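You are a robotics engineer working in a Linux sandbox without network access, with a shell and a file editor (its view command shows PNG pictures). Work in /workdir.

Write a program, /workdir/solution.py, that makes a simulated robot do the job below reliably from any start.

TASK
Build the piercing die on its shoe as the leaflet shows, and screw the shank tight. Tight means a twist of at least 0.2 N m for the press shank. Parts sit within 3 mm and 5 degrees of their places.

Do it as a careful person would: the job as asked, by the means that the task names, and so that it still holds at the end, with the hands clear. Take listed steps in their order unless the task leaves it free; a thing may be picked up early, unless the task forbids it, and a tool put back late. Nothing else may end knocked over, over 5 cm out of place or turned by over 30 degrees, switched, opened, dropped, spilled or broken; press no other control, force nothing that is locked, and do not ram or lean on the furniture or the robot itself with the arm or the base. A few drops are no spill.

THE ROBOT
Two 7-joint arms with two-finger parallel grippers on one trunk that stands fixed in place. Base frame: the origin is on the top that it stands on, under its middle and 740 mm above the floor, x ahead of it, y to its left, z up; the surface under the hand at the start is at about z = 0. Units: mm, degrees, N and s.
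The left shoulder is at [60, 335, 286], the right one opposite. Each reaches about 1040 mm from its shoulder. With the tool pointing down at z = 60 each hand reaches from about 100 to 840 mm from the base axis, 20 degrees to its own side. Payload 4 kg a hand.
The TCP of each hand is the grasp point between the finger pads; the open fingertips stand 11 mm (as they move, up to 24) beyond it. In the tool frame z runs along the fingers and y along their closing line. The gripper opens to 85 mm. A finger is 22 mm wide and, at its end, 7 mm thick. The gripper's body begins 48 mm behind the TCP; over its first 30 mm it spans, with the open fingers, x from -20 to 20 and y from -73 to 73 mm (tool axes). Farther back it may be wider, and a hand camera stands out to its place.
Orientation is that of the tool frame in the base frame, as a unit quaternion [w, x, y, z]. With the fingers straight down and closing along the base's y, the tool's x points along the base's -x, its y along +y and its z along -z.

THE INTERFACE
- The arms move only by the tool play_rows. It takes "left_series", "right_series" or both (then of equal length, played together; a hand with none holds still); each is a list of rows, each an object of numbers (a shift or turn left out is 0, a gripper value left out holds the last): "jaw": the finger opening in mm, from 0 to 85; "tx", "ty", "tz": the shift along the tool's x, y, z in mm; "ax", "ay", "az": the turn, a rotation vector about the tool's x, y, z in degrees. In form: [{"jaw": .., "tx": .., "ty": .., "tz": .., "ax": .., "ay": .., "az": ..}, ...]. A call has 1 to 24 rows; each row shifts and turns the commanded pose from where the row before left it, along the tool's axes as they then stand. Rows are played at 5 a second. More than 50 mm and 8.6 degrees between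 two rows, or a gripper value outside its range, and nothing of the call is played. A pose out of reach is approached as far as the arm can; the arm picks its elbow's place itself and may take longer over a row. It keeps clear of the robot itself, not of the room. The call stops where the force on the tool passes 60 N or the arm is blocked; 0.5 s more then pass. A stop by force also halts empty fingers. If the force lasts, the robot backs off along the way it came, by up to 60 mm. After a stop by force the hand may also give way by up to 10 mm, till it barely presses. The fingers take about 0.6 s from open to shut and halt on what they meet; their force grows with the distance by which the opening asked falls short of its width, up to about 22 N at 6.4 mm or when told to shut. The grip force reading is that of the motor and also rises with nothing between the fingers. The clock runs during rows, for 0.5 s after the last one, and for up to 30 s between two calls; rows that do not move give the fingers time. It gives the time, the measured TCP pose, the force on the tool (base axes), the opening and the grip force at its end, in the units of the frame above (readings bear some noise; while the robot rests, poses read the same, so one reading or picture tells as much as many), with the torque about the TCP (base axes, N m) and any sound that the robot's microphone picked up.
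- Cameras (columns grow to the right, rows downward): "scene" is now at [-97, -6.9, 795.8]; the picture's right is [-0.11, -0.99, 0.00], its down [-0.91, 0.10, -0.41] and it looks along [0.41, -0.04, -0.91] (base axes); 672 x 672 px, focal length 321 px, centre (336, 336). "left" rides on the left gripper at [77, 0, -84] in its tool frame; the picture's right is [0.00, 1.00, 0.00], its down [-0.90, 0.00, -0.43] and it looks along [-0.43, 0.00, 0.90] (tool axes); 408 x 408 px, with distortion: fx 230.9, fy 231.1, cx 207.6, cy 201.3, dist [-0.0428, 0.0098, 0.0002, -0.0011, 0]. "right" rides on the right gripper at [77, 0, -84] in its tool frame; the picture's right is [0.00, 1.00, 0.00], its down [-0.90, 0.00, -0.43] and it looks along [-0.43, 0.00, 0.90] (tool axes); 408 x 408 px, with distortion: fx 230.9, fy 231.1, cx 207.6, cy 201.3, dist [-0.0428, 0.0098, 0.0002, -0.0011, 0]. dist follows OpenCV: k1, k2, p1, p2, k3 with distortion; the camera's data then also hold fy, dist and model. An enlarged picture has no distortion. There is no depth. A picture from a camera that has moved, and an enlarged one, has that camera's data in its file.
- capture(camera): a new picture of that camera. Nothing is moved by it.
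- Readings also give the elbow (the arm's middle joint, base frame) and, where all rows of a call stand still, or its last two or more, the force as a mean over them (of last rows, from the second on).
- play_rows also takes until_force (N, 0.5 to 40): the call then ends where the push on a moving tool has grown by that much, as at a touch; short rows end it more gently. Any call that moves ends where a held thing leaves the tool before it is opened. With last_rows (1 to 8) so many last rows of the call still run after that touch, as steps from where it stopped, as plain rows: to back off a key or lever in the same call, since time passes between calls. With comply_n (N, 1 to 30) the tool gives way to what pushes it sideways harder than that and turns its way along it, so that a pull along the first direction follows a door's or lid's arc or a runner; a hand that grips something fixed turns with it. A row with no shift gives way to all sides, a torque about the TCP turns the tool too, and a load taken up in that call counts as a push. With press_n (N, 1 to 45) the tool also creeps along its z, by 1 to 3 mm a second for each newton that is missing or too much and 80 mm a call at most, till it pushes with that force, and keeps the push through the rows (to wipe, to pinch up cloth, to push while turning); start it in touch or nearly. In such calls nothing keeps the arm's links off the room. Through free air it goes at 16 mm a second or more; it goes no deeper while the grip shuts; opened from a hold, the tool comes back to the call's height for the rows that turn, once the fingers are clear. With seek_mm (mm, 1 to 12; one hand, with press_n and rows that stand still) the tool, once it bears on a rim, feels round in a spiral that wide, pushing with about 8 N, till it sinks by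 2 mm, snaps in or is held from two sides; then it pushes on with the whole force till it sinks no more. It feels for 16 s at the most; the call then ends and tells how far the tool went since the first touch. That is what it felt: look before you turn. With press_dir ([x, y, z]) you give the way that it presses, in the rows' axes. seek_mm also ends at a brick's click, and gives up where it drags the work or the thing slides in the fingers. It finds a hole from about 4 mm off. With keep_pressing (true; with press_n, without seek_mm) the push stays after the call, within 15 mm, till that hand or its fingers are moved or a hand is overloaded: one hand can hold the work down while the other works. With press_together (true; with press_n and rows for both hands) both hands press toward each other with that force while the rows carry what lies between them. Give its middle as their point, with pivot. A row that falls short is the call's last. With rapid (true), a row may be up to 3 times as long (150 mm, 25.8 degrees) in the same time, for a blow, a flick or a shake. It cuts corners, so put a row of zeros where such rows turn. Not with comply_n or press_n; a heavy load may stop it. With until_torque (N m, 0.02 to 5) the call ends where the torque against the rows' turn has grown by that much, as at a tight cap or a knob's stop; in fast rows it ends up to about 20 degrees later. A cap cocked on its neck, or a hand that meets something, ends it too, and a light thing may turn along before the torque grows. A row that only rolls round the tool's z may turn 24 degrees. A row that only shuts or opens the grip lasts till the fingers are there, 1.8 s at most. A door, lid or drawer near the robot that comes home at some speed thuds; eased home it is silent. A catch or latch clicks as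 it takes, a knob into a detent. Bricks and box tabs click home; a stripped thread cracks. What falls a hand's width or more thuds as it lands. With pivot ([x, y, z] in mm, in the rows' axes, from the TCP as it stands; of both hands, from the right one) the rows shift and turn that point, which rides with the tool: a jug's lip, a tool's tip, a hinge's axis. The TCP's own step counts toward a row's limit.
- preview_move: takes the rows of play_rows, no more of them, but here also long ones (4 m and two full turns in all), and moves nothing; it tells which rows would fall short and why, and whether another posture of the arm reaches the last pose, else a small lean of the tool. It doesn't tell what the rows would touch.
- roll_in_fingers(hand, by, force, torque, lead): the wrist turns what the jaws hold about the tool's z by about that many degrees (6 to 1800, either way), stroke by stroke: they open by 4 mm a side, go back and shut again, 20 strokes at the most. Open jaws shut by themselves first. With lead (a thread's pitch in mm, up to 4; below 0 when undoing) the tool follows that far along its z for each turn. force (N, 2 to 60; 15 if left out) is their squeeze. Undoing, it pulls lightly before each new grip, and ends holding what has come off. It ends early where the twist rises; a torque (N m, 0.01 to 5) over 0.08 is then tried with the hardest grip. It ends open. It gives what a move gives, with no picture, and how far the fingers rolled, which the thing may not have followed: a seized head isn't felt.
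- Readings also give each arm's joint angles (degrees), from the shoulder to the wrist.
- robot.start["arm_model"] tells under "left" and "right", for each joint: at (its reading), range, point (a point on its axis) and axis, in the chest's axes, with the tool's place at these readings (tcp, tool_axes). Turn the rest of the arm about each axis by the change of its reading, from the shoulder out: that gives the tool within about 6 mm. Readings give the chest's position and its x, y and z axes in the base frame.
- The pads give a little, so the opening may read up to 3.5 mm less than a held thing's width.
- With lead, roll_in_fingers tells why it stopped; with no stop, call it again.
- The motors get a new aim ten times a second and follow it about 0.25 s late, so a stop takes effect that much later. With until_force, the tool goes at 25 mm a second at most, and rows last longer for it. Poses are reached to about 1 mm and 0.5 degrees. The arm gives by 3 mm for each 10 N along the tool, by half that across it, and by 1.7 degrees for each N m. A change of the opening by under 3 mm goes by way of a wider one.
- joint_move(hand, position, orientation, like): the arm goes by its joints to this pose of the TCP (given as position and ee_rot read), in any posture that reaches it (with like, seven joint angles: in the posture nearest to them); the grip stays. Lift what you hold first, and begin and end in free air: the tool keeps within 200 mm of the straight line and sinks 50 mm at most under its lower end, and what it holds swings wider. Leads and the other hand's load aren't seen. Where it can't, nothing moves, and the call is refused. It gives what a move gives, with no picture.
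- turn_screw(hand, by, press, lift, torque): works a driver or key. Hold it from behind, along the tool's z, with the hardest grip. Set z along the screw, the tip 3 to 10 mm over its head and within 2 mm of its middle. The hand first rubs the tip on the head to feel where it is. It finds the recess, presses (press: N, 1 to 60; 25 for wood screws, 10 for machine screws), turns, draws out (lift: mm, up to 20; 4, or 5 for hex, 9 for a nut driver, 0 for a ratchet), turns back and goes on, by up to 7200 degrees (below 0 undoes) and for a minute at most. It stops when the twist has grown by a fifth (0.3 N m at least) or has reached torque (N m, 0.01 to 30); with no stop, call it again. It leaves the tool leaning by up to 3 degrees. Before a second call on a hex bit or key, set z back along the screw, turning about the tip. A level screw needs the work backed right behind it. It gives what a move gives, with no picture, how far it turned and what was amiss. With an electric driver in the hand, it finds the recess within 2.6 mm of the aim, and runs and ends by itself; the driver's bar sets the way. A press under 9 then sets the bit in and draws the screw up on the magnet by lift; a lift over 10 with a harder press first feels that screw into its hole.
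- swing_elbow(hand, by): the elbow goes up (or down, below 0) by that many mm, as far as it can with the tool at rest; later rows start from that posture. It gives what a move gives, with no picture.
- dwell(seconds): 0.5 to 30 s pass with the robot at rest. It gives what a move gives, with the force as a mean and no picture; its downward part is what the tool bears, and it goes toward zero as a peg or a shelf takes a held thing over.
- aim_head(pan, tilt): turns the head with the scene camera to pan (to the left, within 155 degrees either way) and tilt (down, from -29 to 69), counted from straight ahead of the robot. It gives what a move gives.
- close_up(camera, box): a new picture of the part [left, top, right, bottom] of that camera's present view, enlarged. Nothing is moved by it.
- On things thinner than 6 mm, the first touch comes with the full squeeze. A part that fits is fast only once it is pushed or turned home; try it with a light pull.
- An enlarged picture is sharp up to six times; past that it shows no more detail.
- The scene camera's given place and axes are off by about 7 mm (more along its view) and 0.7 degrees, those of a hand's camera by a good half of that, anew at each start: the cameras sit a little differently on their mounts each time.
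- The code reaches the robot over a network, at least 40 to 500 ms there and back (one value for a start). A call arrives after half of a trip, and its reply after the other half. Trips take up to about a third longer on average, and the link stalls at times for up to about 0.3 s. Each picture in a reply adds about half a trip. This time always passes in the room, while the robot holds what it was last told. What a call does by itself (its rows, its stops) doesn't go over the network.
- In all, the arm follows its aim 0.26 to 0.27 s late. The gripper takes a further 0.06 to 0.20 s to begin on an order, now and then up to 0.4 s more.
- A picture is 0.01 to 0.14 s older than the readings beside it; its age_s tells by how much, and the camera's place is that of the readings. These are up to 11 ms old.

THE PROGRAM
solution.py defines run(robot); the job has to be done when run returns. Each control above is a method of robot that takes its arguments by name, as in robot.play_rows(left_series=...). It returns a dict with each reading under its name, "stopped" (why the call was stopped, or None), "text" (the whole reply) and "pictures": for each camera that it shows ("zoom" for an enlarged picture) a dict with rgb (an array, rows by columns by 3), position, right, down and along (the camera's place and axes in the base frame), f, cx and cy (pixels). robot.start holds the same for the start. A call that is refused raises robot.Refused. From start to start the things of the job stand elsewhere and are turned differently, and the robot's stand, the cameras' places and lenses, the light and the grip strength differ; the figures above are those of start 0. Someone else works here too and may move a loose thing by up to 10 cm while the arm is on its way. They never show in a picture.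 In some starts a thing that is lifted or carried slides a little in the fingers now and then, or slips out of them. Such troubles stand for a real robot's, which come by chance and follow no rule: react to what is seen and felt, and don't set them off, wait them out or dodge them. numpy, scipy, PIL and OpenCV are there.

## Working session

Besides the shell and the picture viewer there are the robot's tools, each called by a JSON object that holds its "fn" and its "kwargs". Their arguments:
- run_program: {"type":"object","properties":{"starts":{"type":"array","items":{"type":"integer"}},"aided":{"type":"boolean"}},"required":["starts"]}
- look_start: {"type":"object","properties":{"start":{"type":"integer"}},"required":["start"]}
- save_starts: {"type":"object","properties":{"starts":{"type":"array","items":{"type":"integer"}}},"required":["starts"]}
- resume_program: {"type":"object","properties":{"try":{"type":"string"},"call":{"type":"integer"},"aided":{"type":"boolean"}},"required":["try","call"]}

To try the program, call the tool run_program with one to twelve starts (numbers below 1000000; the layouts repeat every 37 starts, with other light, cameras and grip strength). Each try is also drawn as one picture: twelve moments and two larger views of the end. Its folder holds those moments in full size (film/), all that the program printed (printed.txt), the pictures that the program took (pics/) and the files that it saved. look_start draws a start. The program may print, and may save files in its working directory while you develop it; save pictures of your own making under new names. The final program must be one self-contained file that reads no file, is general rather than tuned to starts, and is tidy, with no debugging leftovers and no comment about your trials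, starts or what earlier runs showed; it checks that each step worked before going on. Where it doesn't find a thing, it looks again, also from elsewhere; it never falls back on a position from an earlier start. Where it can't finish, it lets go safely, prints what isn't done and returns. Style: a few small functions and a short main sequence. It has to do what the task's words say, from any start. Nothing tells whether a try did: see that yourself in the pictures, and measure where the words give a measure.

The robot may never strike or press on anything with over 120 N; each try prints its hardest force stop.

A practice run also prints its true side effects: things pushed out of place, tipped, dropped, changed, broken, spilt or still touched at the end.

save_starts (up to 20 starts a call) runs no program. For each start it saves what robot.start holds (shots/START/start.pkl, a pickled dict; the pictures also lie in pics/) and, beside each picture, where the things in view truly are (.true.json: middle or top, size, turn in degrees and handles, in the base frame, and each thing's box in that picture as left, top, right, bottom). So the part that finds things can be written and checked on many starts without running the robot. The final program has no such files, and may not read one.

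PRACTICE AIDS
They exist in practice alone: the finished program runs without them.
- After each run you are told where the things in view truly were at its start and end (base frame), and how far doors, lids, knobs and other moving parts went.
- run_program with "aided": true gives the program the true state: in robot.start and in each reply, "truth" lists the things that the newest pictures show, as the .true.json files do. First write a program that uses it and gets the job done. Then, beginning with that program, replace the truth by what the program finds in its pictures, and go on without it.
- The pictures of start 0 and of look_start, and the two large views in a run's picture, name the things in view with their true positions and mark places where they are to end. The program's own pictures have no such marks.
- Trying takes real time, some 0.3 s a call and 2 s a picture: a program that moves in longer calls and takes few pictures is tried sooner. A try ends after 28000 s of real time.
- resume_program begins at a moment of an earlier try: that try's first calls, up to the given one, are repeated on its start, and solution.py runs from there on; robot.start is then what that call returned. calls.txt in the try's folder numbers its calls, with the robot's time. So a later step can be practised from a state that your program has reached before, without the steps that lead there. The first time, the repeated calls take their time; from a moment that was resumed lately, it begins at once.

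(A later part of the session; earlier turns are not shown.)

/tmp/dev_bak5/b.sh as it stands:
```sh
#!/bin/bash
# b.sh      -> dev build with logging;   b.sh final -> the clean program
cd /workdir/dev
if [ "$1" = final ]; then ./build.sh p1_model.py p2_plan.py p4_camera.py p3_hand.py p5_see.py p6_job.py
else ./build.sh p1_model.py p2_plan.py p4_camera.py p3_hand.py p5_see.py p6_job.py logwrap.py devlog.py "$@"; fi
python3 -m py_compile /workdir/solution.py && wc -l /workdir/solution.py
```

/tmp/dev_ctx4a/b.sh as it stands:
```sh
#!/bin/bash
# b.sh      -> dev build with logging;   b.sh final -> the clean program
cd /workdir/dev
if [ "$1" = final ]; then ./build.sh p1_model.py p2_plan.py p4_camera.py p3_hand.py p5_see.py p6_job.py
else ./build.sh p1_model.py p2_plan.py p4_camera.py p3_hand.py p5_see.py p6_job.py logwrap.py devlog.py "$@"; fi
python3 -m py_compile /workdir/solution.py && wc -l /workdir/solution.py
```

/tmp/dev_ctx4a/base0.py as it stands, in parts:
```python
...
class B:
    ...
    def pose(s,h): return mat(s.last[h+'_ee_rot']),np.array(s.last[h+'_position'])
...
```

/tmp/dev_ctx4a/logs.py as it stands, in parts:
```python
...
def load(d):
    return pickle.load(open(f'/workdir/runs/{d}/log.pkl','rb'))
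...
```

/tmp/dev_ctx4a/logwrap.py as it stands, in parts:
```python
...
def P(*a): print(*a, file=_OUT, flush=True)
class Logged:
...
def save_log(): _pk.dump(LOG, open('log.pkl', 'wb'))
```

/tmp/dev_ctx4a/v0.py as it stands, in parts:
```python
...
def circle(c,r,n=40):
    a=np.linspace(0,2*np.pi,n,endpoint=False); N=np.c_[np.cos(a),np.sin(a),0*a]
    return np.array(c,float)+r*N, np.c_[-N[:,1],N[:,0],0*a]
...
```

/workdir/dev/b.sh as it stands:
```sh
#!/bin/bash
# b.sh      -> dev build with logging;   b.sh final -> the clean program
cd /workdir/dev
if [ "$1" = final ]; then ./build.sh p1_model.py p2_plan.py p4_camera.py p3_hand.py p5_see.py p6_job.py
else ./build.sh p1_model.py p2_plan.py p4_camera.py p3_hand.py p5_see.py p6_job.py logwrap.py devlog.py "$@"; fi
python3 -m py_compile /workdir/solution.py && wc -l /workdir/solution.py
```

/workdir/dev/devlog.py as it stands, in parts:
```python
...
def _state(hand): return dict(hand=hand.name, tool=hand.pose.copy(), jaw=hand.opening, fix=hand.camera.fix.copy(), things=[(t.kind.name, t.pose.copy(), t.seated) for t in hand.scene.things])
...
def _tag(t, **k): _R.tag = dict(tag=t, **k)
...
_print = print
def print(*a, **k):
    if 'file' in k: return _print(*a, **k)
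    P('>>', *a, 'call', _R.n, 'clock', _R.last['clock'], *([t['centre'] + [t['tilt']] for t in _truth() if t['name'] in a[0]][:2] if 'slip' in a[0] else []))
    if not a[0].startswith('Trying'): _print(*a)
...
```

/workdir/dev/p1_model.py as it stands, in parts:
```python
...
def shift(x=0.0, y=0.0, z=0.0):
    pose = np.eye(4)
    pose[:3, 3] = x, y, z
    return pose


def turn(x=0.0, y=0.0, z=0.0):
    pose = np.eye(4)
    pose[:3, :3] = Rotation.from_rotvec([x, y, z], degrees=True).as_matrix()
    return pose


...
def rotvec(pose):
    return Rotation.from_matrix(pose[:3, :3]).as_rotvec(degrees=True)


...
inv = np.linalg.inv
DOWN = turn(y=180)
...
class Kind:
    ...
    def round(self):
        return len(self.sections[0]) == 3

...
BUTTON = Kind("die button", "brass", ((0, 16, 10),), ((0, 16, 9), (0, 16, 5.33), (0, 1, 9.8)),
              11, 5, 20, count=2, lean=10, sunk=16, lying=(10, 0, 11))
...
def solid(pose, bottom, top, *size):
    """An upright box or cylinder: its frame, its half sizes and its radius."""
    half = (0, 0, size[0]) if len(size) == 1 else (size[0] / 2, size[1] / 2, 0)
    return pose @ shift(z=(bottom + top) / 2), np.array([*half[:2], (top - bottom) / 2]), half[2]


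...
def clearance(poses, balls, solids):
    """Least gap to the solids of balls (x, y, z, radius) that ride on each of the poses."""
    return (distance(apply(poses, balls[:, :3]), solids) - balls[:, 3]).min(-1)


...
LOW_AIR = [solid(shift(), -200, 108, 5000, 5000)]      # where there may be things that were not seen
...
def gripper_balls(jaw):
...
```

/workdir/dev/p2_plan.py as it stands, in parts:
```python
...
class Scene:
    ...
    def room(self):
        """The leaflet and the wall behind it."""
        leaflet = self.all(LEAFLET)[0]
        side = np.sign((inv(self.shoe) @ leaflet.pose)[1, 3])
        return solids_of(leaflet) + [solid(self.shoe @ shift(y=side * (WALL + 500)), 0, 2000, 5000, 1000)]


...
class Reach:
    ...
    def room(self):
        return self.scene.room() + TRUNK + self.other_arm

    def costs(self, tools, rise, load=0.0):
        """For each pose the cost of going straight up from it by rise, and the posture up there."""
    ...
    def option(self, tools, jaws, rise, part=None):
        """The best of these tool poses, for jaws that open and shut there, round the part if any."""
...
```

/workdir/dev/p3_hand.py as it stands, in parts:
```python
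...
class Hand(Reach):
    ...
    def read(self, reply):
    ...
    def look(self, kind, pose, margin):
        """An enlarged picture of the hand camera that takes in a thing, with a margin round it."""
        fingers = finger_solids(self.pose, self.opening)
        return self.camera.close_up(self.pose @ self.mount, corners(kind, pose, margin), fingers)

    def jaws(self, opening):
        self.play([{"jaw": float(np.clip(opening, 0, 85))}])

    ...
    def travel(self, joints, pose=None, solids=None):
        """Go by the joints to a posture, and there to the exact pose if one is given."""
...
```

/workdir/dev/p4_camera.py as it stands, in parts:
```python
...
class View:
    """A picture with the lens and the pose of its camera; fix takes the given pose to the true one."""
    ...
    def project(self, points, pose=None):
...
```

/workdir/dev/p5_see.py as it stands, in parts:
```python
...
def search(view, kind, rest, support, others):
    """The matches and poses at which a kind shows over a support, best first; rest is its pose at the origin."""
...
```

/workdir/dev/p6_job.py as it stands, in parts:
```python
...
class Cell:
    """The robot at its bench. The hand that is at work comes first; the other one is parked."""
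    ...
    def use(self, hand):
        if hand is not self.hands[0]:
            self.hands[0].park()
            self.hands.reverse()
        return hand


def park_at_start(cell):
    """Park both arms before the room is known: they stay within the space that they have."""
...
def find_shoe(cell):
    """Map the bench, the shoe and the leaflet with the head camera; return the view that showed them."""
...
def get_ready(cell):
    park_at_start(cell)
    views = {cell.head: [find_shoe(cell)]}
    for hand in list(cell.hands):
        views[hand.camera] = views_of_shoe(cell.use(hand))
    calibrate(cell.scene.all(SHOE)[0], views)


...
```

```bash
cd /workdir && tail -5 dev/e8.py | cut -c1-300; cat > dev/e10.py <<'E'


# ---- practice experiment: how near may a hand come to the robot itself?
def _rows(poses):
    rows = []
    for a, b in zip(poses, poses[1:]):
        m = inv(a) @ b; rows.append(dict(zip(("tx", "ty", "tz", "ax", "ay", "az"), map(float, np.r_[m[:3, 3], rotvec(m)]))))
    return rows
def _probe(hand, label, first, last, n=22):
    poses = [hand.pose] + [shift(*(last - first)[:3, 3] * t) @ first for t in np.linspace(0, 1, n + 1)]
    r = hand.robot.preview_move(**{hand.name + '_series': _rows(poses)})
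    P(label, hand.name, first[:3, 3], last[:3, 3], '\n   ', r['text'][:900], {k: v for k, v in r.items() if k not in ('text', 'pictures', 'truth')})
def _job(robot):
    cell = Cell(robot); get_ready(cell)
    for hand in list(cell.hands):
        cell.use(hand); s = hand.side
        for point, az, lean, back in (((40, 0, 40), 90 * s, 55, 230), ((40, 0, 40), 30 * s, 35, 260), ((60, -s * 335, 60), -40 * s, 35, 330)):
            tools = np.array([shift(*point) @ turn(z=az + a) @ turn(y=lean + l) @ DOWN @ turn(z=r) @ shift(z=-back) for a in (0, 15, -15, -30, 30) for l in (0, -10, 10) for r in (0, 180)])
            cost, joints = hand.costs(tools, 0); cost += np.arange(len(cost)) / 10
            cost[clearance(tools, gripper_balls(85), hand.room() + hand.base + LOW_AIR) < 20] = np.inf
            i = np.argmin(cost)
            if cost[i] < np.inf:
                hand.travel(joints[i], tools[i]); _tag('self', **_state(hand)); hand.look(BUTTON, shift(*point), 130); P('look', hand.name, point, tools[i][:3, 3], _R.n)
        hand.jaws(30)
        tool = shift(260, 0, 150) @ DOWN @ turn(z=90); o = hand.option(np.array([tool, tool @ turn(z=180)]), (30,), 0); hand.travel(o.joints, o.tool); tool = o.tool
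        _probe(hand, 'trunk', shift(-60, 0, -100) @ tool, shift(-170 - 60, 0, -100) @ tool)
        _probe(hand, 'other', shift(-60, -s * 200, -100) @ tool, shift(-200, -s * 335, -100) @ tool)
        _probe(hand, 'own', shift(0, s * 100, -100) @ tool, shift(-200, s * 335, -100) @ tool)
def run(robot):
    global _R
    _R = Logged(robot)
    try: _job(_R)
    except Exception:
        import traceback; P(traceback.format_exc()); _print('CRASH')
    finally: save_log()
E
dev/b.sh e10.py
```

```text
                if v.cost < np.inf:
                    cell.use(hand).travel(v.joints, v.tool); _tag('near', true=t, **_state(hand))
                    for m in (90, 45): hand.look(BUTTON, shift(*t['centre']), m)
                    break
_run = _job
1632 /workdir/solution.py
```

{"fn": "run_program", "kwargs": {"starts": [23], "aided": true}}

```text
start 23: the program ran to its end; ended at 100 s after 63 calls; force stops 0; side effects: none; picture: runs/021_start23/film.png
truly, at the start (base frame, mm): guide pillar middle [374.0, 310.0, 74.0], turned -96.0 degrees; die button middle [250.0, 126.0, 8.0], turned -7.0 degrees; die spring middle [144.0, -228.0, 25.0], turned 164.0 degrees; round punch middle [170.0, 88.0, 29.0], turned -33.0 degrees; guide pillar middle [369.0, 265.0, 74.0], turned -96.0 degrees; die button middle [224.0, 408.0, 8.0], turned -155.0 degrees; die spring middle [86.0, -4.0, 25.0], turned -58.0 degrees; round punch middle [274.0, 324.0, 29.0], turned -153.0 degrees; die block middle [190.0, 333.0, 8.0], turned 0.0 degrees; stripper bridge middle [171.0, 219.0, 7.0], turned 32.0 degrees; punch plate middle [168.0, -72.0, 8.0], turned 95.0 degrees; top plate middle [255.0, -303.0, 8.0], turned -106.0 degrees; press shank middle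 [393.0, -127.0, 34.0], turned -134.0 degrees; pillar holder middle [367.0, 251.0, 17.0], turned -96.0 degrees; leaflet middle [528.0, -24.0, 133.0], turned -90.0 degrees; shank holder middle [375.0, -300.0, 17.0], turned -90.0 degrees
truly, at the end (base frame, mm): guide pillar middle [374.0, 310.0, 74.0], turned -96.0 degrees; die button middle [250.0, 126.0, 8.0], turned -7.0 degrees; die spring middle [144.0, -228.0, 25.0], turned 164.0 degrees; round punch middle [170.0, 88.0, 29.0], turned -33.0 degrees; guide pillar middle [369.0, 265.0, 74.0], turned -96.0 degrees; die button middle [224.0, 408.0, 8.0], turned -155.0 degrees; die spring middle [86.0, -4.0, 25.0], turned -58.0 degrees; round punch middle [274.0, 324.0, 29.0], turned -153.0 degrees; die block middle [190.0, 333.0, 8.0], turned 0.0 degrees; stripper bridge middle [171.0, 219.0, 7.0], turned 32.0 degrees; punch plate middle [168.0, -72.0, 8.0], turned 95.0 degrees; top plate middle [255.0, -303.0, 8.0], turned -106.0 degrees; press shank middle [393.0, -127.0, 34.0], turned -134.0 degrees; leaflet middle [528.0, -24.0, 133.0], turned -90.0 degrees; pillar holder middle [367.0, 251.0, 17.0], turned -96.0 degrees; shank holder middle [375.0, -300.0, 17.0], turned -90.0 degrees
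```

```bash
cd /workdir && dev/b.sh final; cat runs/021_start23/out.txt | cut -c1-1100
```

```text
1498 /workdir/solution.py
ready shoe [290.5 -40.3] yaw 90.0 [ -0.5  -5.6 -10.6   0.1  -0.2  -0.1] [-0.3 -1.4 -1.2 -0.1  0.1 -0.2] [ 1.3  1.7  7.3  0.4 -0.2 -0.1] clock 70.0
look right (40, 0, 40) [169.2 -74.6 253. ] 49
trunk right [200.   0.  50.] [30.  0. 50.] 
    right hand would fall short: row 17, 18, 19, 20, 21, 22, 23 (row 17: the arm would meet the robot's body; short by 11.0 mm and 0.0 degrees; no clear posture reaches the last pose from here) {'stopped': None, 'right hand would fall short': "row 17, 18, 19, 20, 21, 22, 23 (row 17: the arm would meet the robot's body; short by 11.0 mm and 0.0 degrees; no clear posture reaches the last pose from here)"}
other right [200. 200.  50.] [ 60. 335.  50.] 
    right hand would fall short: row 9, 10, 11, 12, 13, 14, 15, 16, 17, 18, 19, 20, 21, 22, 23 (row 9: the arm would meet the robot's body; short by 11.0 mm and 0.0 degrees; no clear posture reaches the last pose from here) {'stopped': None, 'right hand would fall short': "row 9, 10, 11, 12, 13, 14, 15, 16, 17, 18, 19, 20, 21, 22, 23 (row 9: the arm would meet the robot's body; short by 11.0 mm and 0.0 degrees; no clear posture reaches the last pose from here)"}
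own right [ 260. -100.   50.] [  60. -335.   50.] 
    right hand would fall short: row 8, 9, 10, 11, 12, 13, 14, 15, 16, 17, 18, 19, 20, 21, 22, 23 (row 8: joint 4 at its end (1 is at the shoulder); short by 16.0 mm and 0.0 degrees; no clear posture reaches the last pose from here) {'stopped': None, 'right hand would fall short': 'row 8, 9, 10, 11, 12, 13, 14, 15, 16, 17, 18, 19, 20, 21, 22, 23 (row 8: joint 4 at its end (1 is at the shoulder); short by 16.0 mm and 0.0 degrees; no clear posture reaches the last pose from here)'}
look left (40, 0, 40) [169.2  74.6 253. ] 58
trunk left [200.   0.  50.] [30.  0. 50.] 
    left hand would fall short: row 17, 18, 19, 20, 21, 22, 23 (row 17: the arm would meet the robot's body; short by 11.0 mm and 0.0 degrees; no clear posture reaches the last pose from here) {'stopped': None, 'left hand would fall short': "row 17, 18, 19, 20, 21, 22, 23 (row 17: the arm would meet the robot's body; short by 11.0 mm and 0.0 degrees; no clear posture reaches the last pose from here)"}
other left [ 200. -200.   50.] [  60. -335.   50.] 
    left hand would fall short: row 9, 10, 11, 12, 13, 14, 15, 16, 17, 18, 19, 20, 21, 22, 23 (row 9: the arm would meet the robot's body; short by 10.0 mm and 0.0 degrees; no clear posture reaches the last pose from here) {'stopped': None, 'left hand would fall short': "row 9, 10, 11, 12, 13, 14, 15, 16, 17, 18, 19, 20, 21, 22, 23 (row 9: the arm would meet the robot's body; short by 10.0 mm and 0.0 degrees; no clear posture reaches the last pose from here)"}
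own left [260. 100.  50.] [ 60. 335.  50.] 
    left hand would fall short: row 8, 9, 10, 11, 12, 13, 14, 15, 16, 17, 18, 19, 20, 21, 22, 23 (row 8: joint 4 at its end (1 is at the shoulder); short by 15.0 mm and 0.0 degrees; no clear posture reaches the last pose from here) {'stopped': None, 'left hand would fall short': 'row 8, 9, 10, 11, 12, 13, 14, 15, 16, 17, 18, 19, 20, 21, 22, 23 (row 8: joint 4 at its end (1 is at the shoulder); short by 15.0 mm and 0.0 degrees; no clear posture reaches the last pose from here)'}
```

```bash
cd /workdir && export OMP_NUM_THREADS=1; cat > /tmp/t1.py <<'E'
exec(open('/workdir/dev/vt.py').read())
L=[e for e in load('021_start23') if e[2]]
E=[e for e in L if e[3] and e[3]['tag']=='self' and e[0]=='close_up']
ims=[]
for e in E:
    v=View(pic(e[2]),e[3]['fix']); im=cv2.resize(v.rgb,None,fx=2,fy=2,interpolation=cv2.INTER_CUBIC); print(v.pose[:3,3])
    for pts,col in (([(50*np.cos(a),50*np.sin(a),0) for a in np.linspace(0,6.28,40)],(0,255,0)),([(x,y,z) for x in (75,) for y in (-27,27) for z in range(0,116,5)],(255,0,0)),([(86+13*np.cos(a),-4+13*np.sin(a),50) for a in np.linspace(0,6.28,20)],(255,255,0)),([(0,0,z) for z in range(0,200,10)],(0,255,255))):
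        for p in v.project(np.array(pts,float)): cv2.circle(im,tuple((2*p+.5).round().astype(int).tolist()),1,col,-1)
    ims.append(im)
cv2.imwrite('/tmp/m.png',np.hstack(ims)[...,::-1])
E
python3 /tmp/t1.py
```

```text
[ 267.2 -131.2  278.3]
[259.8 125.9 275.5]
```

View /tmp/m.png

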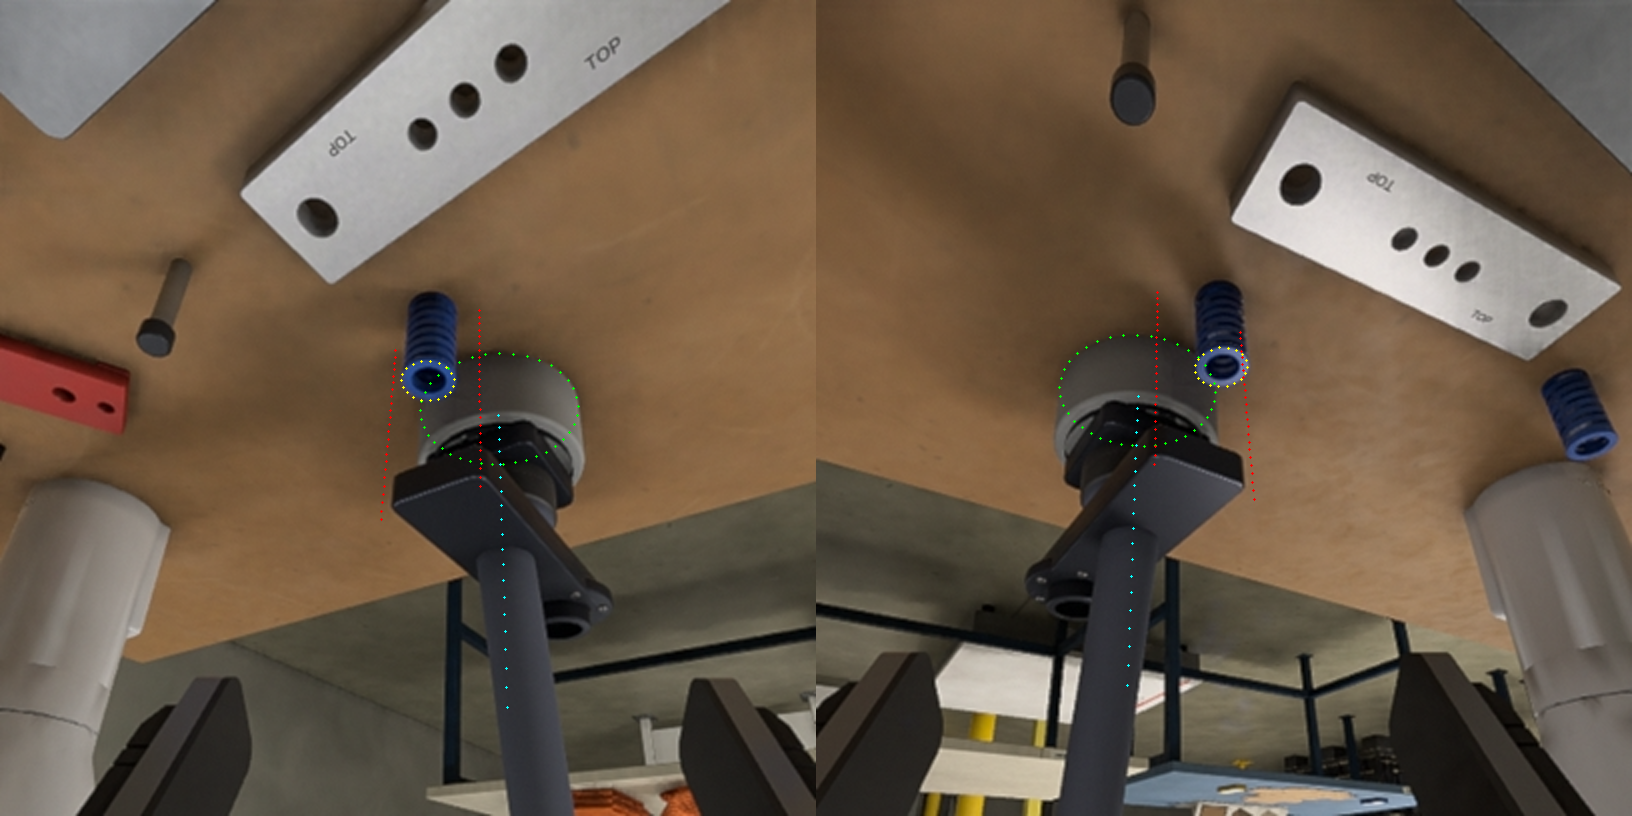

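```bash
cd /workdir && export OMP_NUM_THREADS=1; cat > /tmp/t2.py <<'E'
exec(open('/workdir/dev/vt.py').read())
L=[e for e in load('021_start23') if e[2]]
V=[View(pic(e[2]),e[3]['fix']) for e in L if e[3] and e[3]['tag']=='self' and e[0]=='close_up']
def tri(a,b):
    px=[(np.array(a)-.5)/2,(np.array(b)-[816,0]-.5)/2]
    r=least_squares(lambda p:np.r_[V[0].project(p)-px[0],V[1].project(p)-px[1]],[40,0,80.]); return r.x.round(1),np.abs(r.fun).max().round(1)
for n,a,b in (('top front +y',(394,503),(1158,457)),('top front -y',(483,477),(1243,484)),('low front +y',(394,478),(1157,435)),('low front -y',(482,452),(1243,459)),('spring top',(428,380),(1222,367)),('pole base',(505,562),(1128,543)),('rear ring',(566,627),(1070,607)),('foot top front',(487,412),(1150,396))): print(n,*tri(a,b))
E
python3 /tmp/t2.py
```

```text
top front +y [ 70.7  22.6 105.4] 0.9
top front -y [ 69.4 -25.1 104.8] 1.0
low front +y [70.9 23.  91.6] 2.0
low front -y [ 70.6 -25.2  90.6] 1.4
spring top [86.4 -4.4 49.7] 0.0
pole base [ -4.4   0.5 107. ] 0.5
rear ring [-92.1  -0.1 112.7] 0.3
foot top front [16.5 -0.7 12.3] 0.5
```

```bash
cd /workdir && cat > dev/e10.py <<'E'


# ---- practice experiment: how near may a hand come to the robot itself?
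def _rows(poses):
    rows = []
    for a, b in zip(poses, poses[1:]):
        m = inv(a) @ b; rows.append(dict(zip(("tx", "ty", "tz", "ax", "ay", "az"), map(float, np.r_[m[:3, 3], rotvec(m)]))))
    return rows
_OUTS = []
def _probe(hand, label, first, last):
    r = hand.robot.preview_move(**{hand.name + '_series': _rows([hand.pose, first, last])})
    _OUTS.append(dict(label=label, hand=hand.name, first=first, last=last, text=r['text'], jaw=hand.opening, joints=hand.joints.copy()))
    P(label, r['text'][:200].replace('\n', ' '))
def _job(robot):
    cell = Cell(robot); park_at_start(cell); find_shoe(cell)
    hand = cell.use(cell.hands[1]); s = hand.side
    for name, centre, azs, far in (('other', (60, 335), (-90, -45), 210), ('trunk', (0, 0), (0, -45, -90), 200), ('own', (60, -335), (20,), 330)):
        for az in azs:
            frame = shift(*centre) @ turn(z=az)
            for roll in range(0, 360, 45):
                pose = lambda d, z, lean: frame @ shift(d, 0, z) @ turn(y=lean) @ DOWN @ turn(z=roll)
                tools = np.array([pose(far + 30, 220, 20)]); cost, joints = hand.costs(tools, 0)
                if cost[0] == np.inf: continue
                try: hand.travel(joints[0], tools[0])
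                except Trouble as e: P('skip', name, az, roll, e); continue
                for jaw in (33, 66) if az == azs[0] else (33,):
                    hand.jaws(jaw)
                    for lean, z in ((0, 30), (0, 65), (20, 30), (20, 65), (40, 30), (40, 65), (0, 190), (30, 190)):
                        _probe(hand, (name, az, roll, jaw, lean, z), pose(far, z, lean), pose(10, z, lean))
    _pk.dump(_OUTS, open('probes.pkl', 'wb'))
_run = _job
E
dev/b.sh e10.py
```

```text
1628 /workdir/solution.py
```

{"fn": "run_program", "kwargs": {"starts": [37], "aided": true}}

```text
start 37: the program ran to its end; ended at 236 s after 456 calls; force stops 0; side effects: none; picture: runs/022_start37/film.png
truly, at the start (base frame, mm): guide pillar middle [412.0, 313.0, 74.0], turned -72.0 degrees; die button middle [304.0, 107.0, 8.0], turned -121.0 degrees; die spring middle [330.0, 161.0, 25.0], turned -26.0 degrees; round punch middle [488.0, -128.0, 29.0], turned 9.0 degrees; guide pillar middle [426.0, 270.0, 74.0], turned -72.0 degrees; die button middle [116.0, 76.0, 8.0], turned -37.0 degrees; die spring middle [157.0, -34.0, 25.0], turned -67.0 degrees; round punch middle [241.0, 49.0, 29.0], turned -157.0 degrees; die block middle [284.0, 267.0, 8.0], turned 177.0 degrees; stripper bridge middle [272.0, -38.0, 7.0], turned -91.0 degrees; punch plate middle [119.0, -150.0, 8.0], turned -140.0 degrees; top plate middle [285.0, -321.0, 8.0], turned -106.0 degrees; press shank middle [458.0, -369.0, 34.0], turned -85.0 degrees; shank holder middle [475.0, -300.0, 17.0], turned -90.0 degrees; pillar holder middle [430.0, 256.0, 17.0], turned -72.0 degrees; leaflet middle [624.0, -40.0, 133.0], turned -90.0 degrees
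truly, at the end (base frame, mm): guide pillar middle [412.0, 313.0, 74.0], turned -72.0 degrees; die button middle [304.0, 107.0, 8.0], turned -121.0 degrees; die spring middle [330.0, 161.0, 25.0], turned -26.0 degrees; round punch middle [488.0, -128.0, 29.0], turned 9.0 degrees; guide pillar middle [426.0, 270.0, 74.0], turned -72.0 degrees; die button middle [116.0, 76.0, 8.0], turned -37.0 degrees; die spring middle [157.0, -34.0, 25.0], turned -67.0 degrees; round punch middle [241.0, 49.0, 29.0], turned -157.0 degrees; die block middle [284.0, 267.0, 8.0], turned 177.0 degrees; stripper bridge middle [272.0, -38.0, 7.0], turned -91.0 degrees; punch plate middle [119.0, -150.0, 8.0], turned -140.0 degrees; top plate middle [285.0, -321.0, 8.0], turned -106.0 degrees; press shank middle [458.0, -369.0, 34.0], turned -85.0 degrees; shank holder middle [475.0, -300.0, 17.0], turned -90.0 degrees; leaflet middle [624.0, -40.0, 133.0], turned -90.0 degrees
```

```bash
cd /workdir && dev/b.sh final; wc -l runs/022_start37/out.txt; head -24 runs/022_start37/out.txt | cut -c1-220; grep -o "(row [0-9]: [^;]*;" runs/022_start37/out.txt | sort | uniq -c
```

```text
1498 /workdir/solution.py
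368 runs/022_start37/out.txt
('other', -45, 0, 33, 0, 30) right hand would fall short: row 2 (row 2: the arm would meet the robot's body; short by 144.0 mm and 0.0 degrees; no clear posture reaches the last pose from here)
('other', -45, 0, 33, 0, 65) right hand would fall short: row 2 (row 2: the arm would meet the robot's body; short by 145.0 mm and 0.0 degrees; no clear posture reaches the last pose from here)
('other', -45, 0, 33, 20, 30) right hand would fall short: row 2 (row 2: the arm would meet the robot's body; short by 103.0 mm and 0.0 degrees; no clear posture reaches the last pose from here)
('other', -45, 0, 33, 20, 65) right hand would fall short: row 2 (row 2: the arm would meet the robot's body; short by 103.0 mm and 0.0 degrees; no clear posture reaches the last pose from here)
('other', -45, 0, 33, 40, 30) right hand would fall short: row 2 (row 2: the arm would meet the robot's body; short by 63.0 mm and 0.0 degrees; no clear posture reaches the last pose from here)
('other', -45, 0, 33, 40, 65) right hand would fall short: row 2 (row 2: the arm would meet the robot's body; short by 70.0 mm and 0.0 degrees; no clear posture reaches the last pose from here)
('other', -45, 0, 33, 0, 190) right hand would fall short: row 2 (row 2: the arm would meet the other arm; short by 155.0 mm and 0.0 degrees; no clear posture reaches the last pose from here)
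('other', -45, 0, 33, 30, 190) right hand would fall short: row 2 (row 2: the arm would meet the other arm; short by 91.0 mm and 0.0 degrees; no clear posture reaches the last pose from here)
('other', -45, 45, 33, 0, 30) right hand would fall short: row 2 (row 2: the arm would meet the robot's body; short by 125.0 mm and 0.0 degrees; no clear posture reaches the last pose from here)
('other', -45, 45, 33, 0, 65) right hand would fall short: row 2 (row 2: the arm would meet the other arm; short by 122.0 mm and 0.0 degrees; no clear posture reaches the last pose from here)
('other', -45, 45, 33, 20, 30) right hand would fall short: row 2 (row 2: the arm would meet the robot's body; short by 74.0 mm and 0.0 degrees; no clear posture reaches the last pose from here)
('other', -45, 45, 33, 20, 65) right hand would fall short: row 2 (row 2: the arm would meet the other arm; short by 79.0 mm and 0.0 degrees; no clear posture reaches the last pose from here)
('other', -45, 45, 33, 40, 30) right hand would fall short: row 2 (row 2: the arm would meet the robot's body; short by 76.0 mm and 0.0 degrees; no clear posture reaches the last pose from here)
('other', -45, 45, 33, 40, 65) right hand would fall short: row 2 (row 2: the arm would meet the robot's body; short by 81.0 mm and 0.0 degrees; no clear posture reaches the last pose from here)
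('other', -45, 45, 33, 0, 190) right hand would fall short: row 2 (row 2: the arm would meet the other arm; short by 112.0 mm and 0.0 degrees; no clear posture reaches the last pose from here)
('other', -45, 45, 33, 30, 190) right hand would fall short: row 2 (row 2: the arm would meet the robot's body; short by 79.0 mm and 0.0 degrees; no clear posture reaches the last pose from here)
('other', -45, 90, 33, 0, 30) right hand would fall short: row 2 (row 2: the arm would meet the robot's body; short by 114.0 mm and 0.0 degrees; no clear posture reaches the last pose from here)
('other', -45, 90, 33, 0, 65) right hand would fall short: row 2 (row 2: the arm would meet the robot's body; short by 114.0 mm and 0.0 degrees; no clear posture reaches the last pose from here)
('other', -45, 90, 33, 20, 30) right hand would fall short: row 2 (row 2: the arm would meet the robot's body; short by 87.0 mm and 0.0 degrees; no clear posture reaches the last pose from here)
('other', -45, 90, 33, 20, 65) right hand would fall short: row 2 (row 2: the arm would meet the robot's body; short by 87.0 mm and 0.0 degrees; no clear posture reaches the last pose from here)
('other', -45, 90, 33, 40, 30) right hand would fall short: row 2 (row 2: the arm would meet the robot's body; short by 82.0 mm and 0.0 degrees; no clear posture reaches the last pose from here)
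('other', -45, 90, 33, 40, 65) right hand would fall short: row 2 (row 2: the arm would meet the robot's body; short by 82.0 mm and 0.0 degrees; no clear posture reaches the last pose from here)
('other', -45, 90, 33, 0, 190) right hand would fall short: row 2 (row 2: the arm would meet the other arm; short by 119.0 mm and 0.0 degrees; no clear posture reaches the last pose from here)
('other', -45, 90, 33, 30, 190) right hand would fall short: row 2 (row 2: the arm would meet the robot's body; short by 80.0 mm and 0.0 degrees; no clear posture reaches the last pose from here)
     44 (row 1: joint 4 at its end (1 is at the shoulder);
      4 (row 1: joint 4, 7 at its end (1 is at the shoulder);
     72 (row 2: joint 4 at its end (1 is at the shoulder);
      2 (row 2: joint 4, 7 at its end (1 is at the shoulder);
     19 (row 2: the arm would meet the other arm;
    224 (row 2: the arm would meet the robot's body;
```

```bash
cd /workdir && export OMP_NUM_THREADS=1; cat > /tmp/p1.py <<'E'
exec(open('/workdir/dev/vt.py').read())
import pickle
D=[]
for o in pickle.load(open('/workdir/runs/022_start37/probes.pkl','rb')):
    m=re.search(r"\(row 2: ([^;]*); short by ([\d.]+) mm",o['text'])
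    if not m or 'joint' in m[1]: continue
    d=(o['first']-o['last'])[:3,3]; o['stop']=shift(*d/np.linalg.norm(d)*float(m[2]))@o['last']; o['r']=10+float(m[2]); D.append(o)
if __name__=='__main__':
  from itertools import groupby
  for k,g in groupby(D,key=lambda o:o['label'][:4]):
    g=list(g); S=[solid(shift(60,335),0,650,46)] if k[0]=='other' else [solid(shift(60,-335),0,335,46)] if k[0]=='own' else [solid(shift(-4),0,900,15)]
    print(k,' '.join('%d/%d:%d(%d)'%(*o['label'][4:],o['r'],clearance(o['stop'][None],gripper_balls(o['jaw']),S)[0]) for o in g))
E
python3 /tmp/p1.py
```

```text
('other', -45, 0, 33) 0/30:154(7) 0/65:155(8) 20/30:113(4) 20/65:113(4) 40/30:73(6) 40/65:80(12) 0/190:165(18) 30/190:101(13)
('other', -45, 45, 33) 0/30:135(4) 0/65:132(1) 20/30:84(7) 20/65:89(12) 40/30:86(6) 40/65:91(11) 0/190:122(-7) 30/190:89(10)
('other', -45, 90, 33) 0/30:124(12) 0/65:124(12) 20/30:97(11) 20/65:97(11) 40/30:92(12) 40/65:92(12) 0/190:129(17) 30/190:90(11)
('other', -45, 135, 33) 0/30:112(13) 0/65:104(5) 20/30:85(8) 20/65:89(12) 40/30:86(6) 40/65:92(12) 0/190:115(16) 30/190:90(11)
('other', -45, 180, 33) 0/30:113(14) 0/65:113(14) 20/30:81(17) 20/65:81(17) 40/30:69(2) 40/65:80(12) 0/190:120(22) 30/190:77(12)
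('other', -45, 225, 33) 0/30:112(13) 0/65:104(5) 20/30:85(8) 20/65:89(12) 40/30:86(6) 40/65:92(12) 0/190:111(13) 30/190:90(11)
('other', -45, 270, 33) 0/30:124(12) 0/65:124(12) 20/30:97(11) 20/65:97(11) 40/30:93(13) 40/65:93(13) 0/190:129(17) 30/190:90(11)
('other', -45, 315, 33) 0/30:133(2) 0/65:136(5) 20/30:85(8) 20/65:89(12) 40/30:87(7) 40/65:92(12) 0/190:131(0) 30/190:90(11)
('trunk', 0, 0, 33) 0/30:108(-4) 0/65:100(-12) 20/30:65(-8) 20/65:71(-2) 40/30:68(36) 40/65:68(36) 0/190:66(-32) 30/190:14(-38)
('trunk', 0, 0, 66) 0/30:108(-4) 0/65:100(-12) 20/30:64(-9) 20/65:54(-19) 40/30:58(27) 40/65:50(19) 0/190:66(-32)
('trunk', 0, 45, 33) 0/30:82(-9) 0/65:77(-13) 20/30:79(37) 20/65:80(38) 40/30:85(40) 40/65:67(23) 0/190:36(-27) 30/190:28(-9)
('trunk', 0, 45, 66) 0/30:85(-7) 0/65:85(-7) 20/30:88(40) 20/65:65(20) 40/30:88(41) 40/65:65(21) 0/190:36(-27) 30/190:19(0)
('trunk', 0, 90, 33) 0/30:97(20) 0/65:83(6) 20/30:86(35) 20/65:82(31) 40/30:88(43) 40/65:67(22) 0/190:47(-29) 30/190:31(-12)
('trunk', 0, 90, 66) 0/30:103(22) 0/65:97(16) 20/30:102(44) 20/65:80(22) 40/30:96(42) 40/65:76(22) 0/190:54(-26) 30/190:38(-13)
('trunk', 0, 135, 33) 0/30:83(20) 0/65:80(17) 20/30:82(40) 20/65:79(37) 40/30:88(43) 40/65:67(22) 0/190:27(-36) 30/190:31(-7)
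('trunk', 0, 135, 66) 0/30:88(25) 0/65:88(25) 20/30:91(43) 20/65:68(22) 40/30:91(44) 40/65:68(24) 0/190:27(-36) 30/190:26(0)
('trunk', 0, 180, 33) 0/30:70(7) 0/65:64(1) 20/30:65(36) 20/65:71(42) 40/30:68(36) 40/65:68(36) 0/190:30(-33)
('trunk', 0, 180, 66) 0/30:70(7) 0/65:62(-1) 20/30:55(26) 20/65:47(18) 40/30:58(38) 40/65:48(31) 0/190:30(-33)
('trunk', 0, 225, 33) 0/30:83(20) 0/65:79(16) 20/30:80(38) 20/65:80(38) 40/30:86(41) 40/65:67(22) 0/190:25(-38) 30/190:28(-9)
('trunk', 0, 225, 66) 0/30:86(23) 0/65:86(23) 20/30:89(41) 20/65:67(22) 40/30:89(42) 40/65:65(21) 0/190:22(-41) 30/190:20(0)
('trunk', 0, 270, 33) 0/30:97(20) 0/65:83(6) 20/30:88(36) 20/65:80(28) 40/30:89(44) 40/65:68(23) 0/190:46(-30) 30/190:31(-13)
('trunk', 0, 270, 66) 0/30:103(22) 0/65:96(15) 20/30:102(44) 20/65:82(24) 40/30:97(43) 40/65:77(23) 0/190:54(-26) 30/190:38(-13)
('trunk', -45, 0, 33) 0/190:65(-29) 30/190:25(-28)
('trunk', -45, 45, 33) 0/190:44(-20) 30/190:35(-6)
('trunk', -45, 90, 33) 0/190:50(-26) 30/190:35(-9)
('trunk', -45, 135, 33) 0/190:38(-26) 30/190:22(-7)
('trunk', -45, 180, 33) 0/190:36(-28) 30/190:25(0)
('trunk', -45, 225, 33) 0/190:44(-20) 30/190:35(-6)
('trunk', -45, 270, 33) 0/190:48(-28) 30/190:34(-10)
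('trunk', -45, 315, 33) 0/190:51(-26) 30/190:25(-8)
('own', 20, 0, 33) 40/30:71(4) 40/65:80(13) 0/190:166(19) 30/190:99(11)
('own', 20, 0, 66) 40/30:71(5) 40/65:71(5) 0/190:166(19) 30/190:99(11)
('own', 20, 45, 33) 40/30:86(6) 40/65:91(11) 30/190:90(11)
('own', 20, 45, 66) 40/30:93(11) 40/65:93(11) 30/190:93(10)
('own', 20, 90, 33) 40/30:93(13) 40/65:93(13) 0/190:122(10) 30/190:93(13)
('own', 20, 90, 66) 40/30:101(12) 40/65:101(12) 0/190:124(8) 30/190:103(12)
('own', 20, 135, 33) 40/30:86(6) 40/65:91(11) 30/190:90(11)
('own', 20, 135, 66) 40/30:93(11) 40/65:93(11) 30/190:96(13)
('own', 20, 180, 33) 40/30:67(0) 40/65:80(13) 30/190:78(13)
('own', 20, 180, 66) 40/30:60(6) 40/65:67(11) 30/190:67(13)
('own', 20, 225, 33) 40/30:86(6) 40/65:91(11) 30/190:90(11)
('own', 20, 225, 66) 40/30:93(11) 40/65:93(11) 30/190:93(10)
('own', 20, 270, 33) 40/30:93(13) 40/65:93(13) 0/190:121(9) 30/190:93(13)
('own', 20, 270, 66) 40/30:101(12) 40/65:101(12) 0/190:124(8) 30/190:103(12)
('own', 20, 315, 33) 40/30:84(4) 40/65:90(10) 30/190:90(11)
('own', 20, 315, 66) 40/30:91(9) 40/65:93(11) 30/190:95(12)
```

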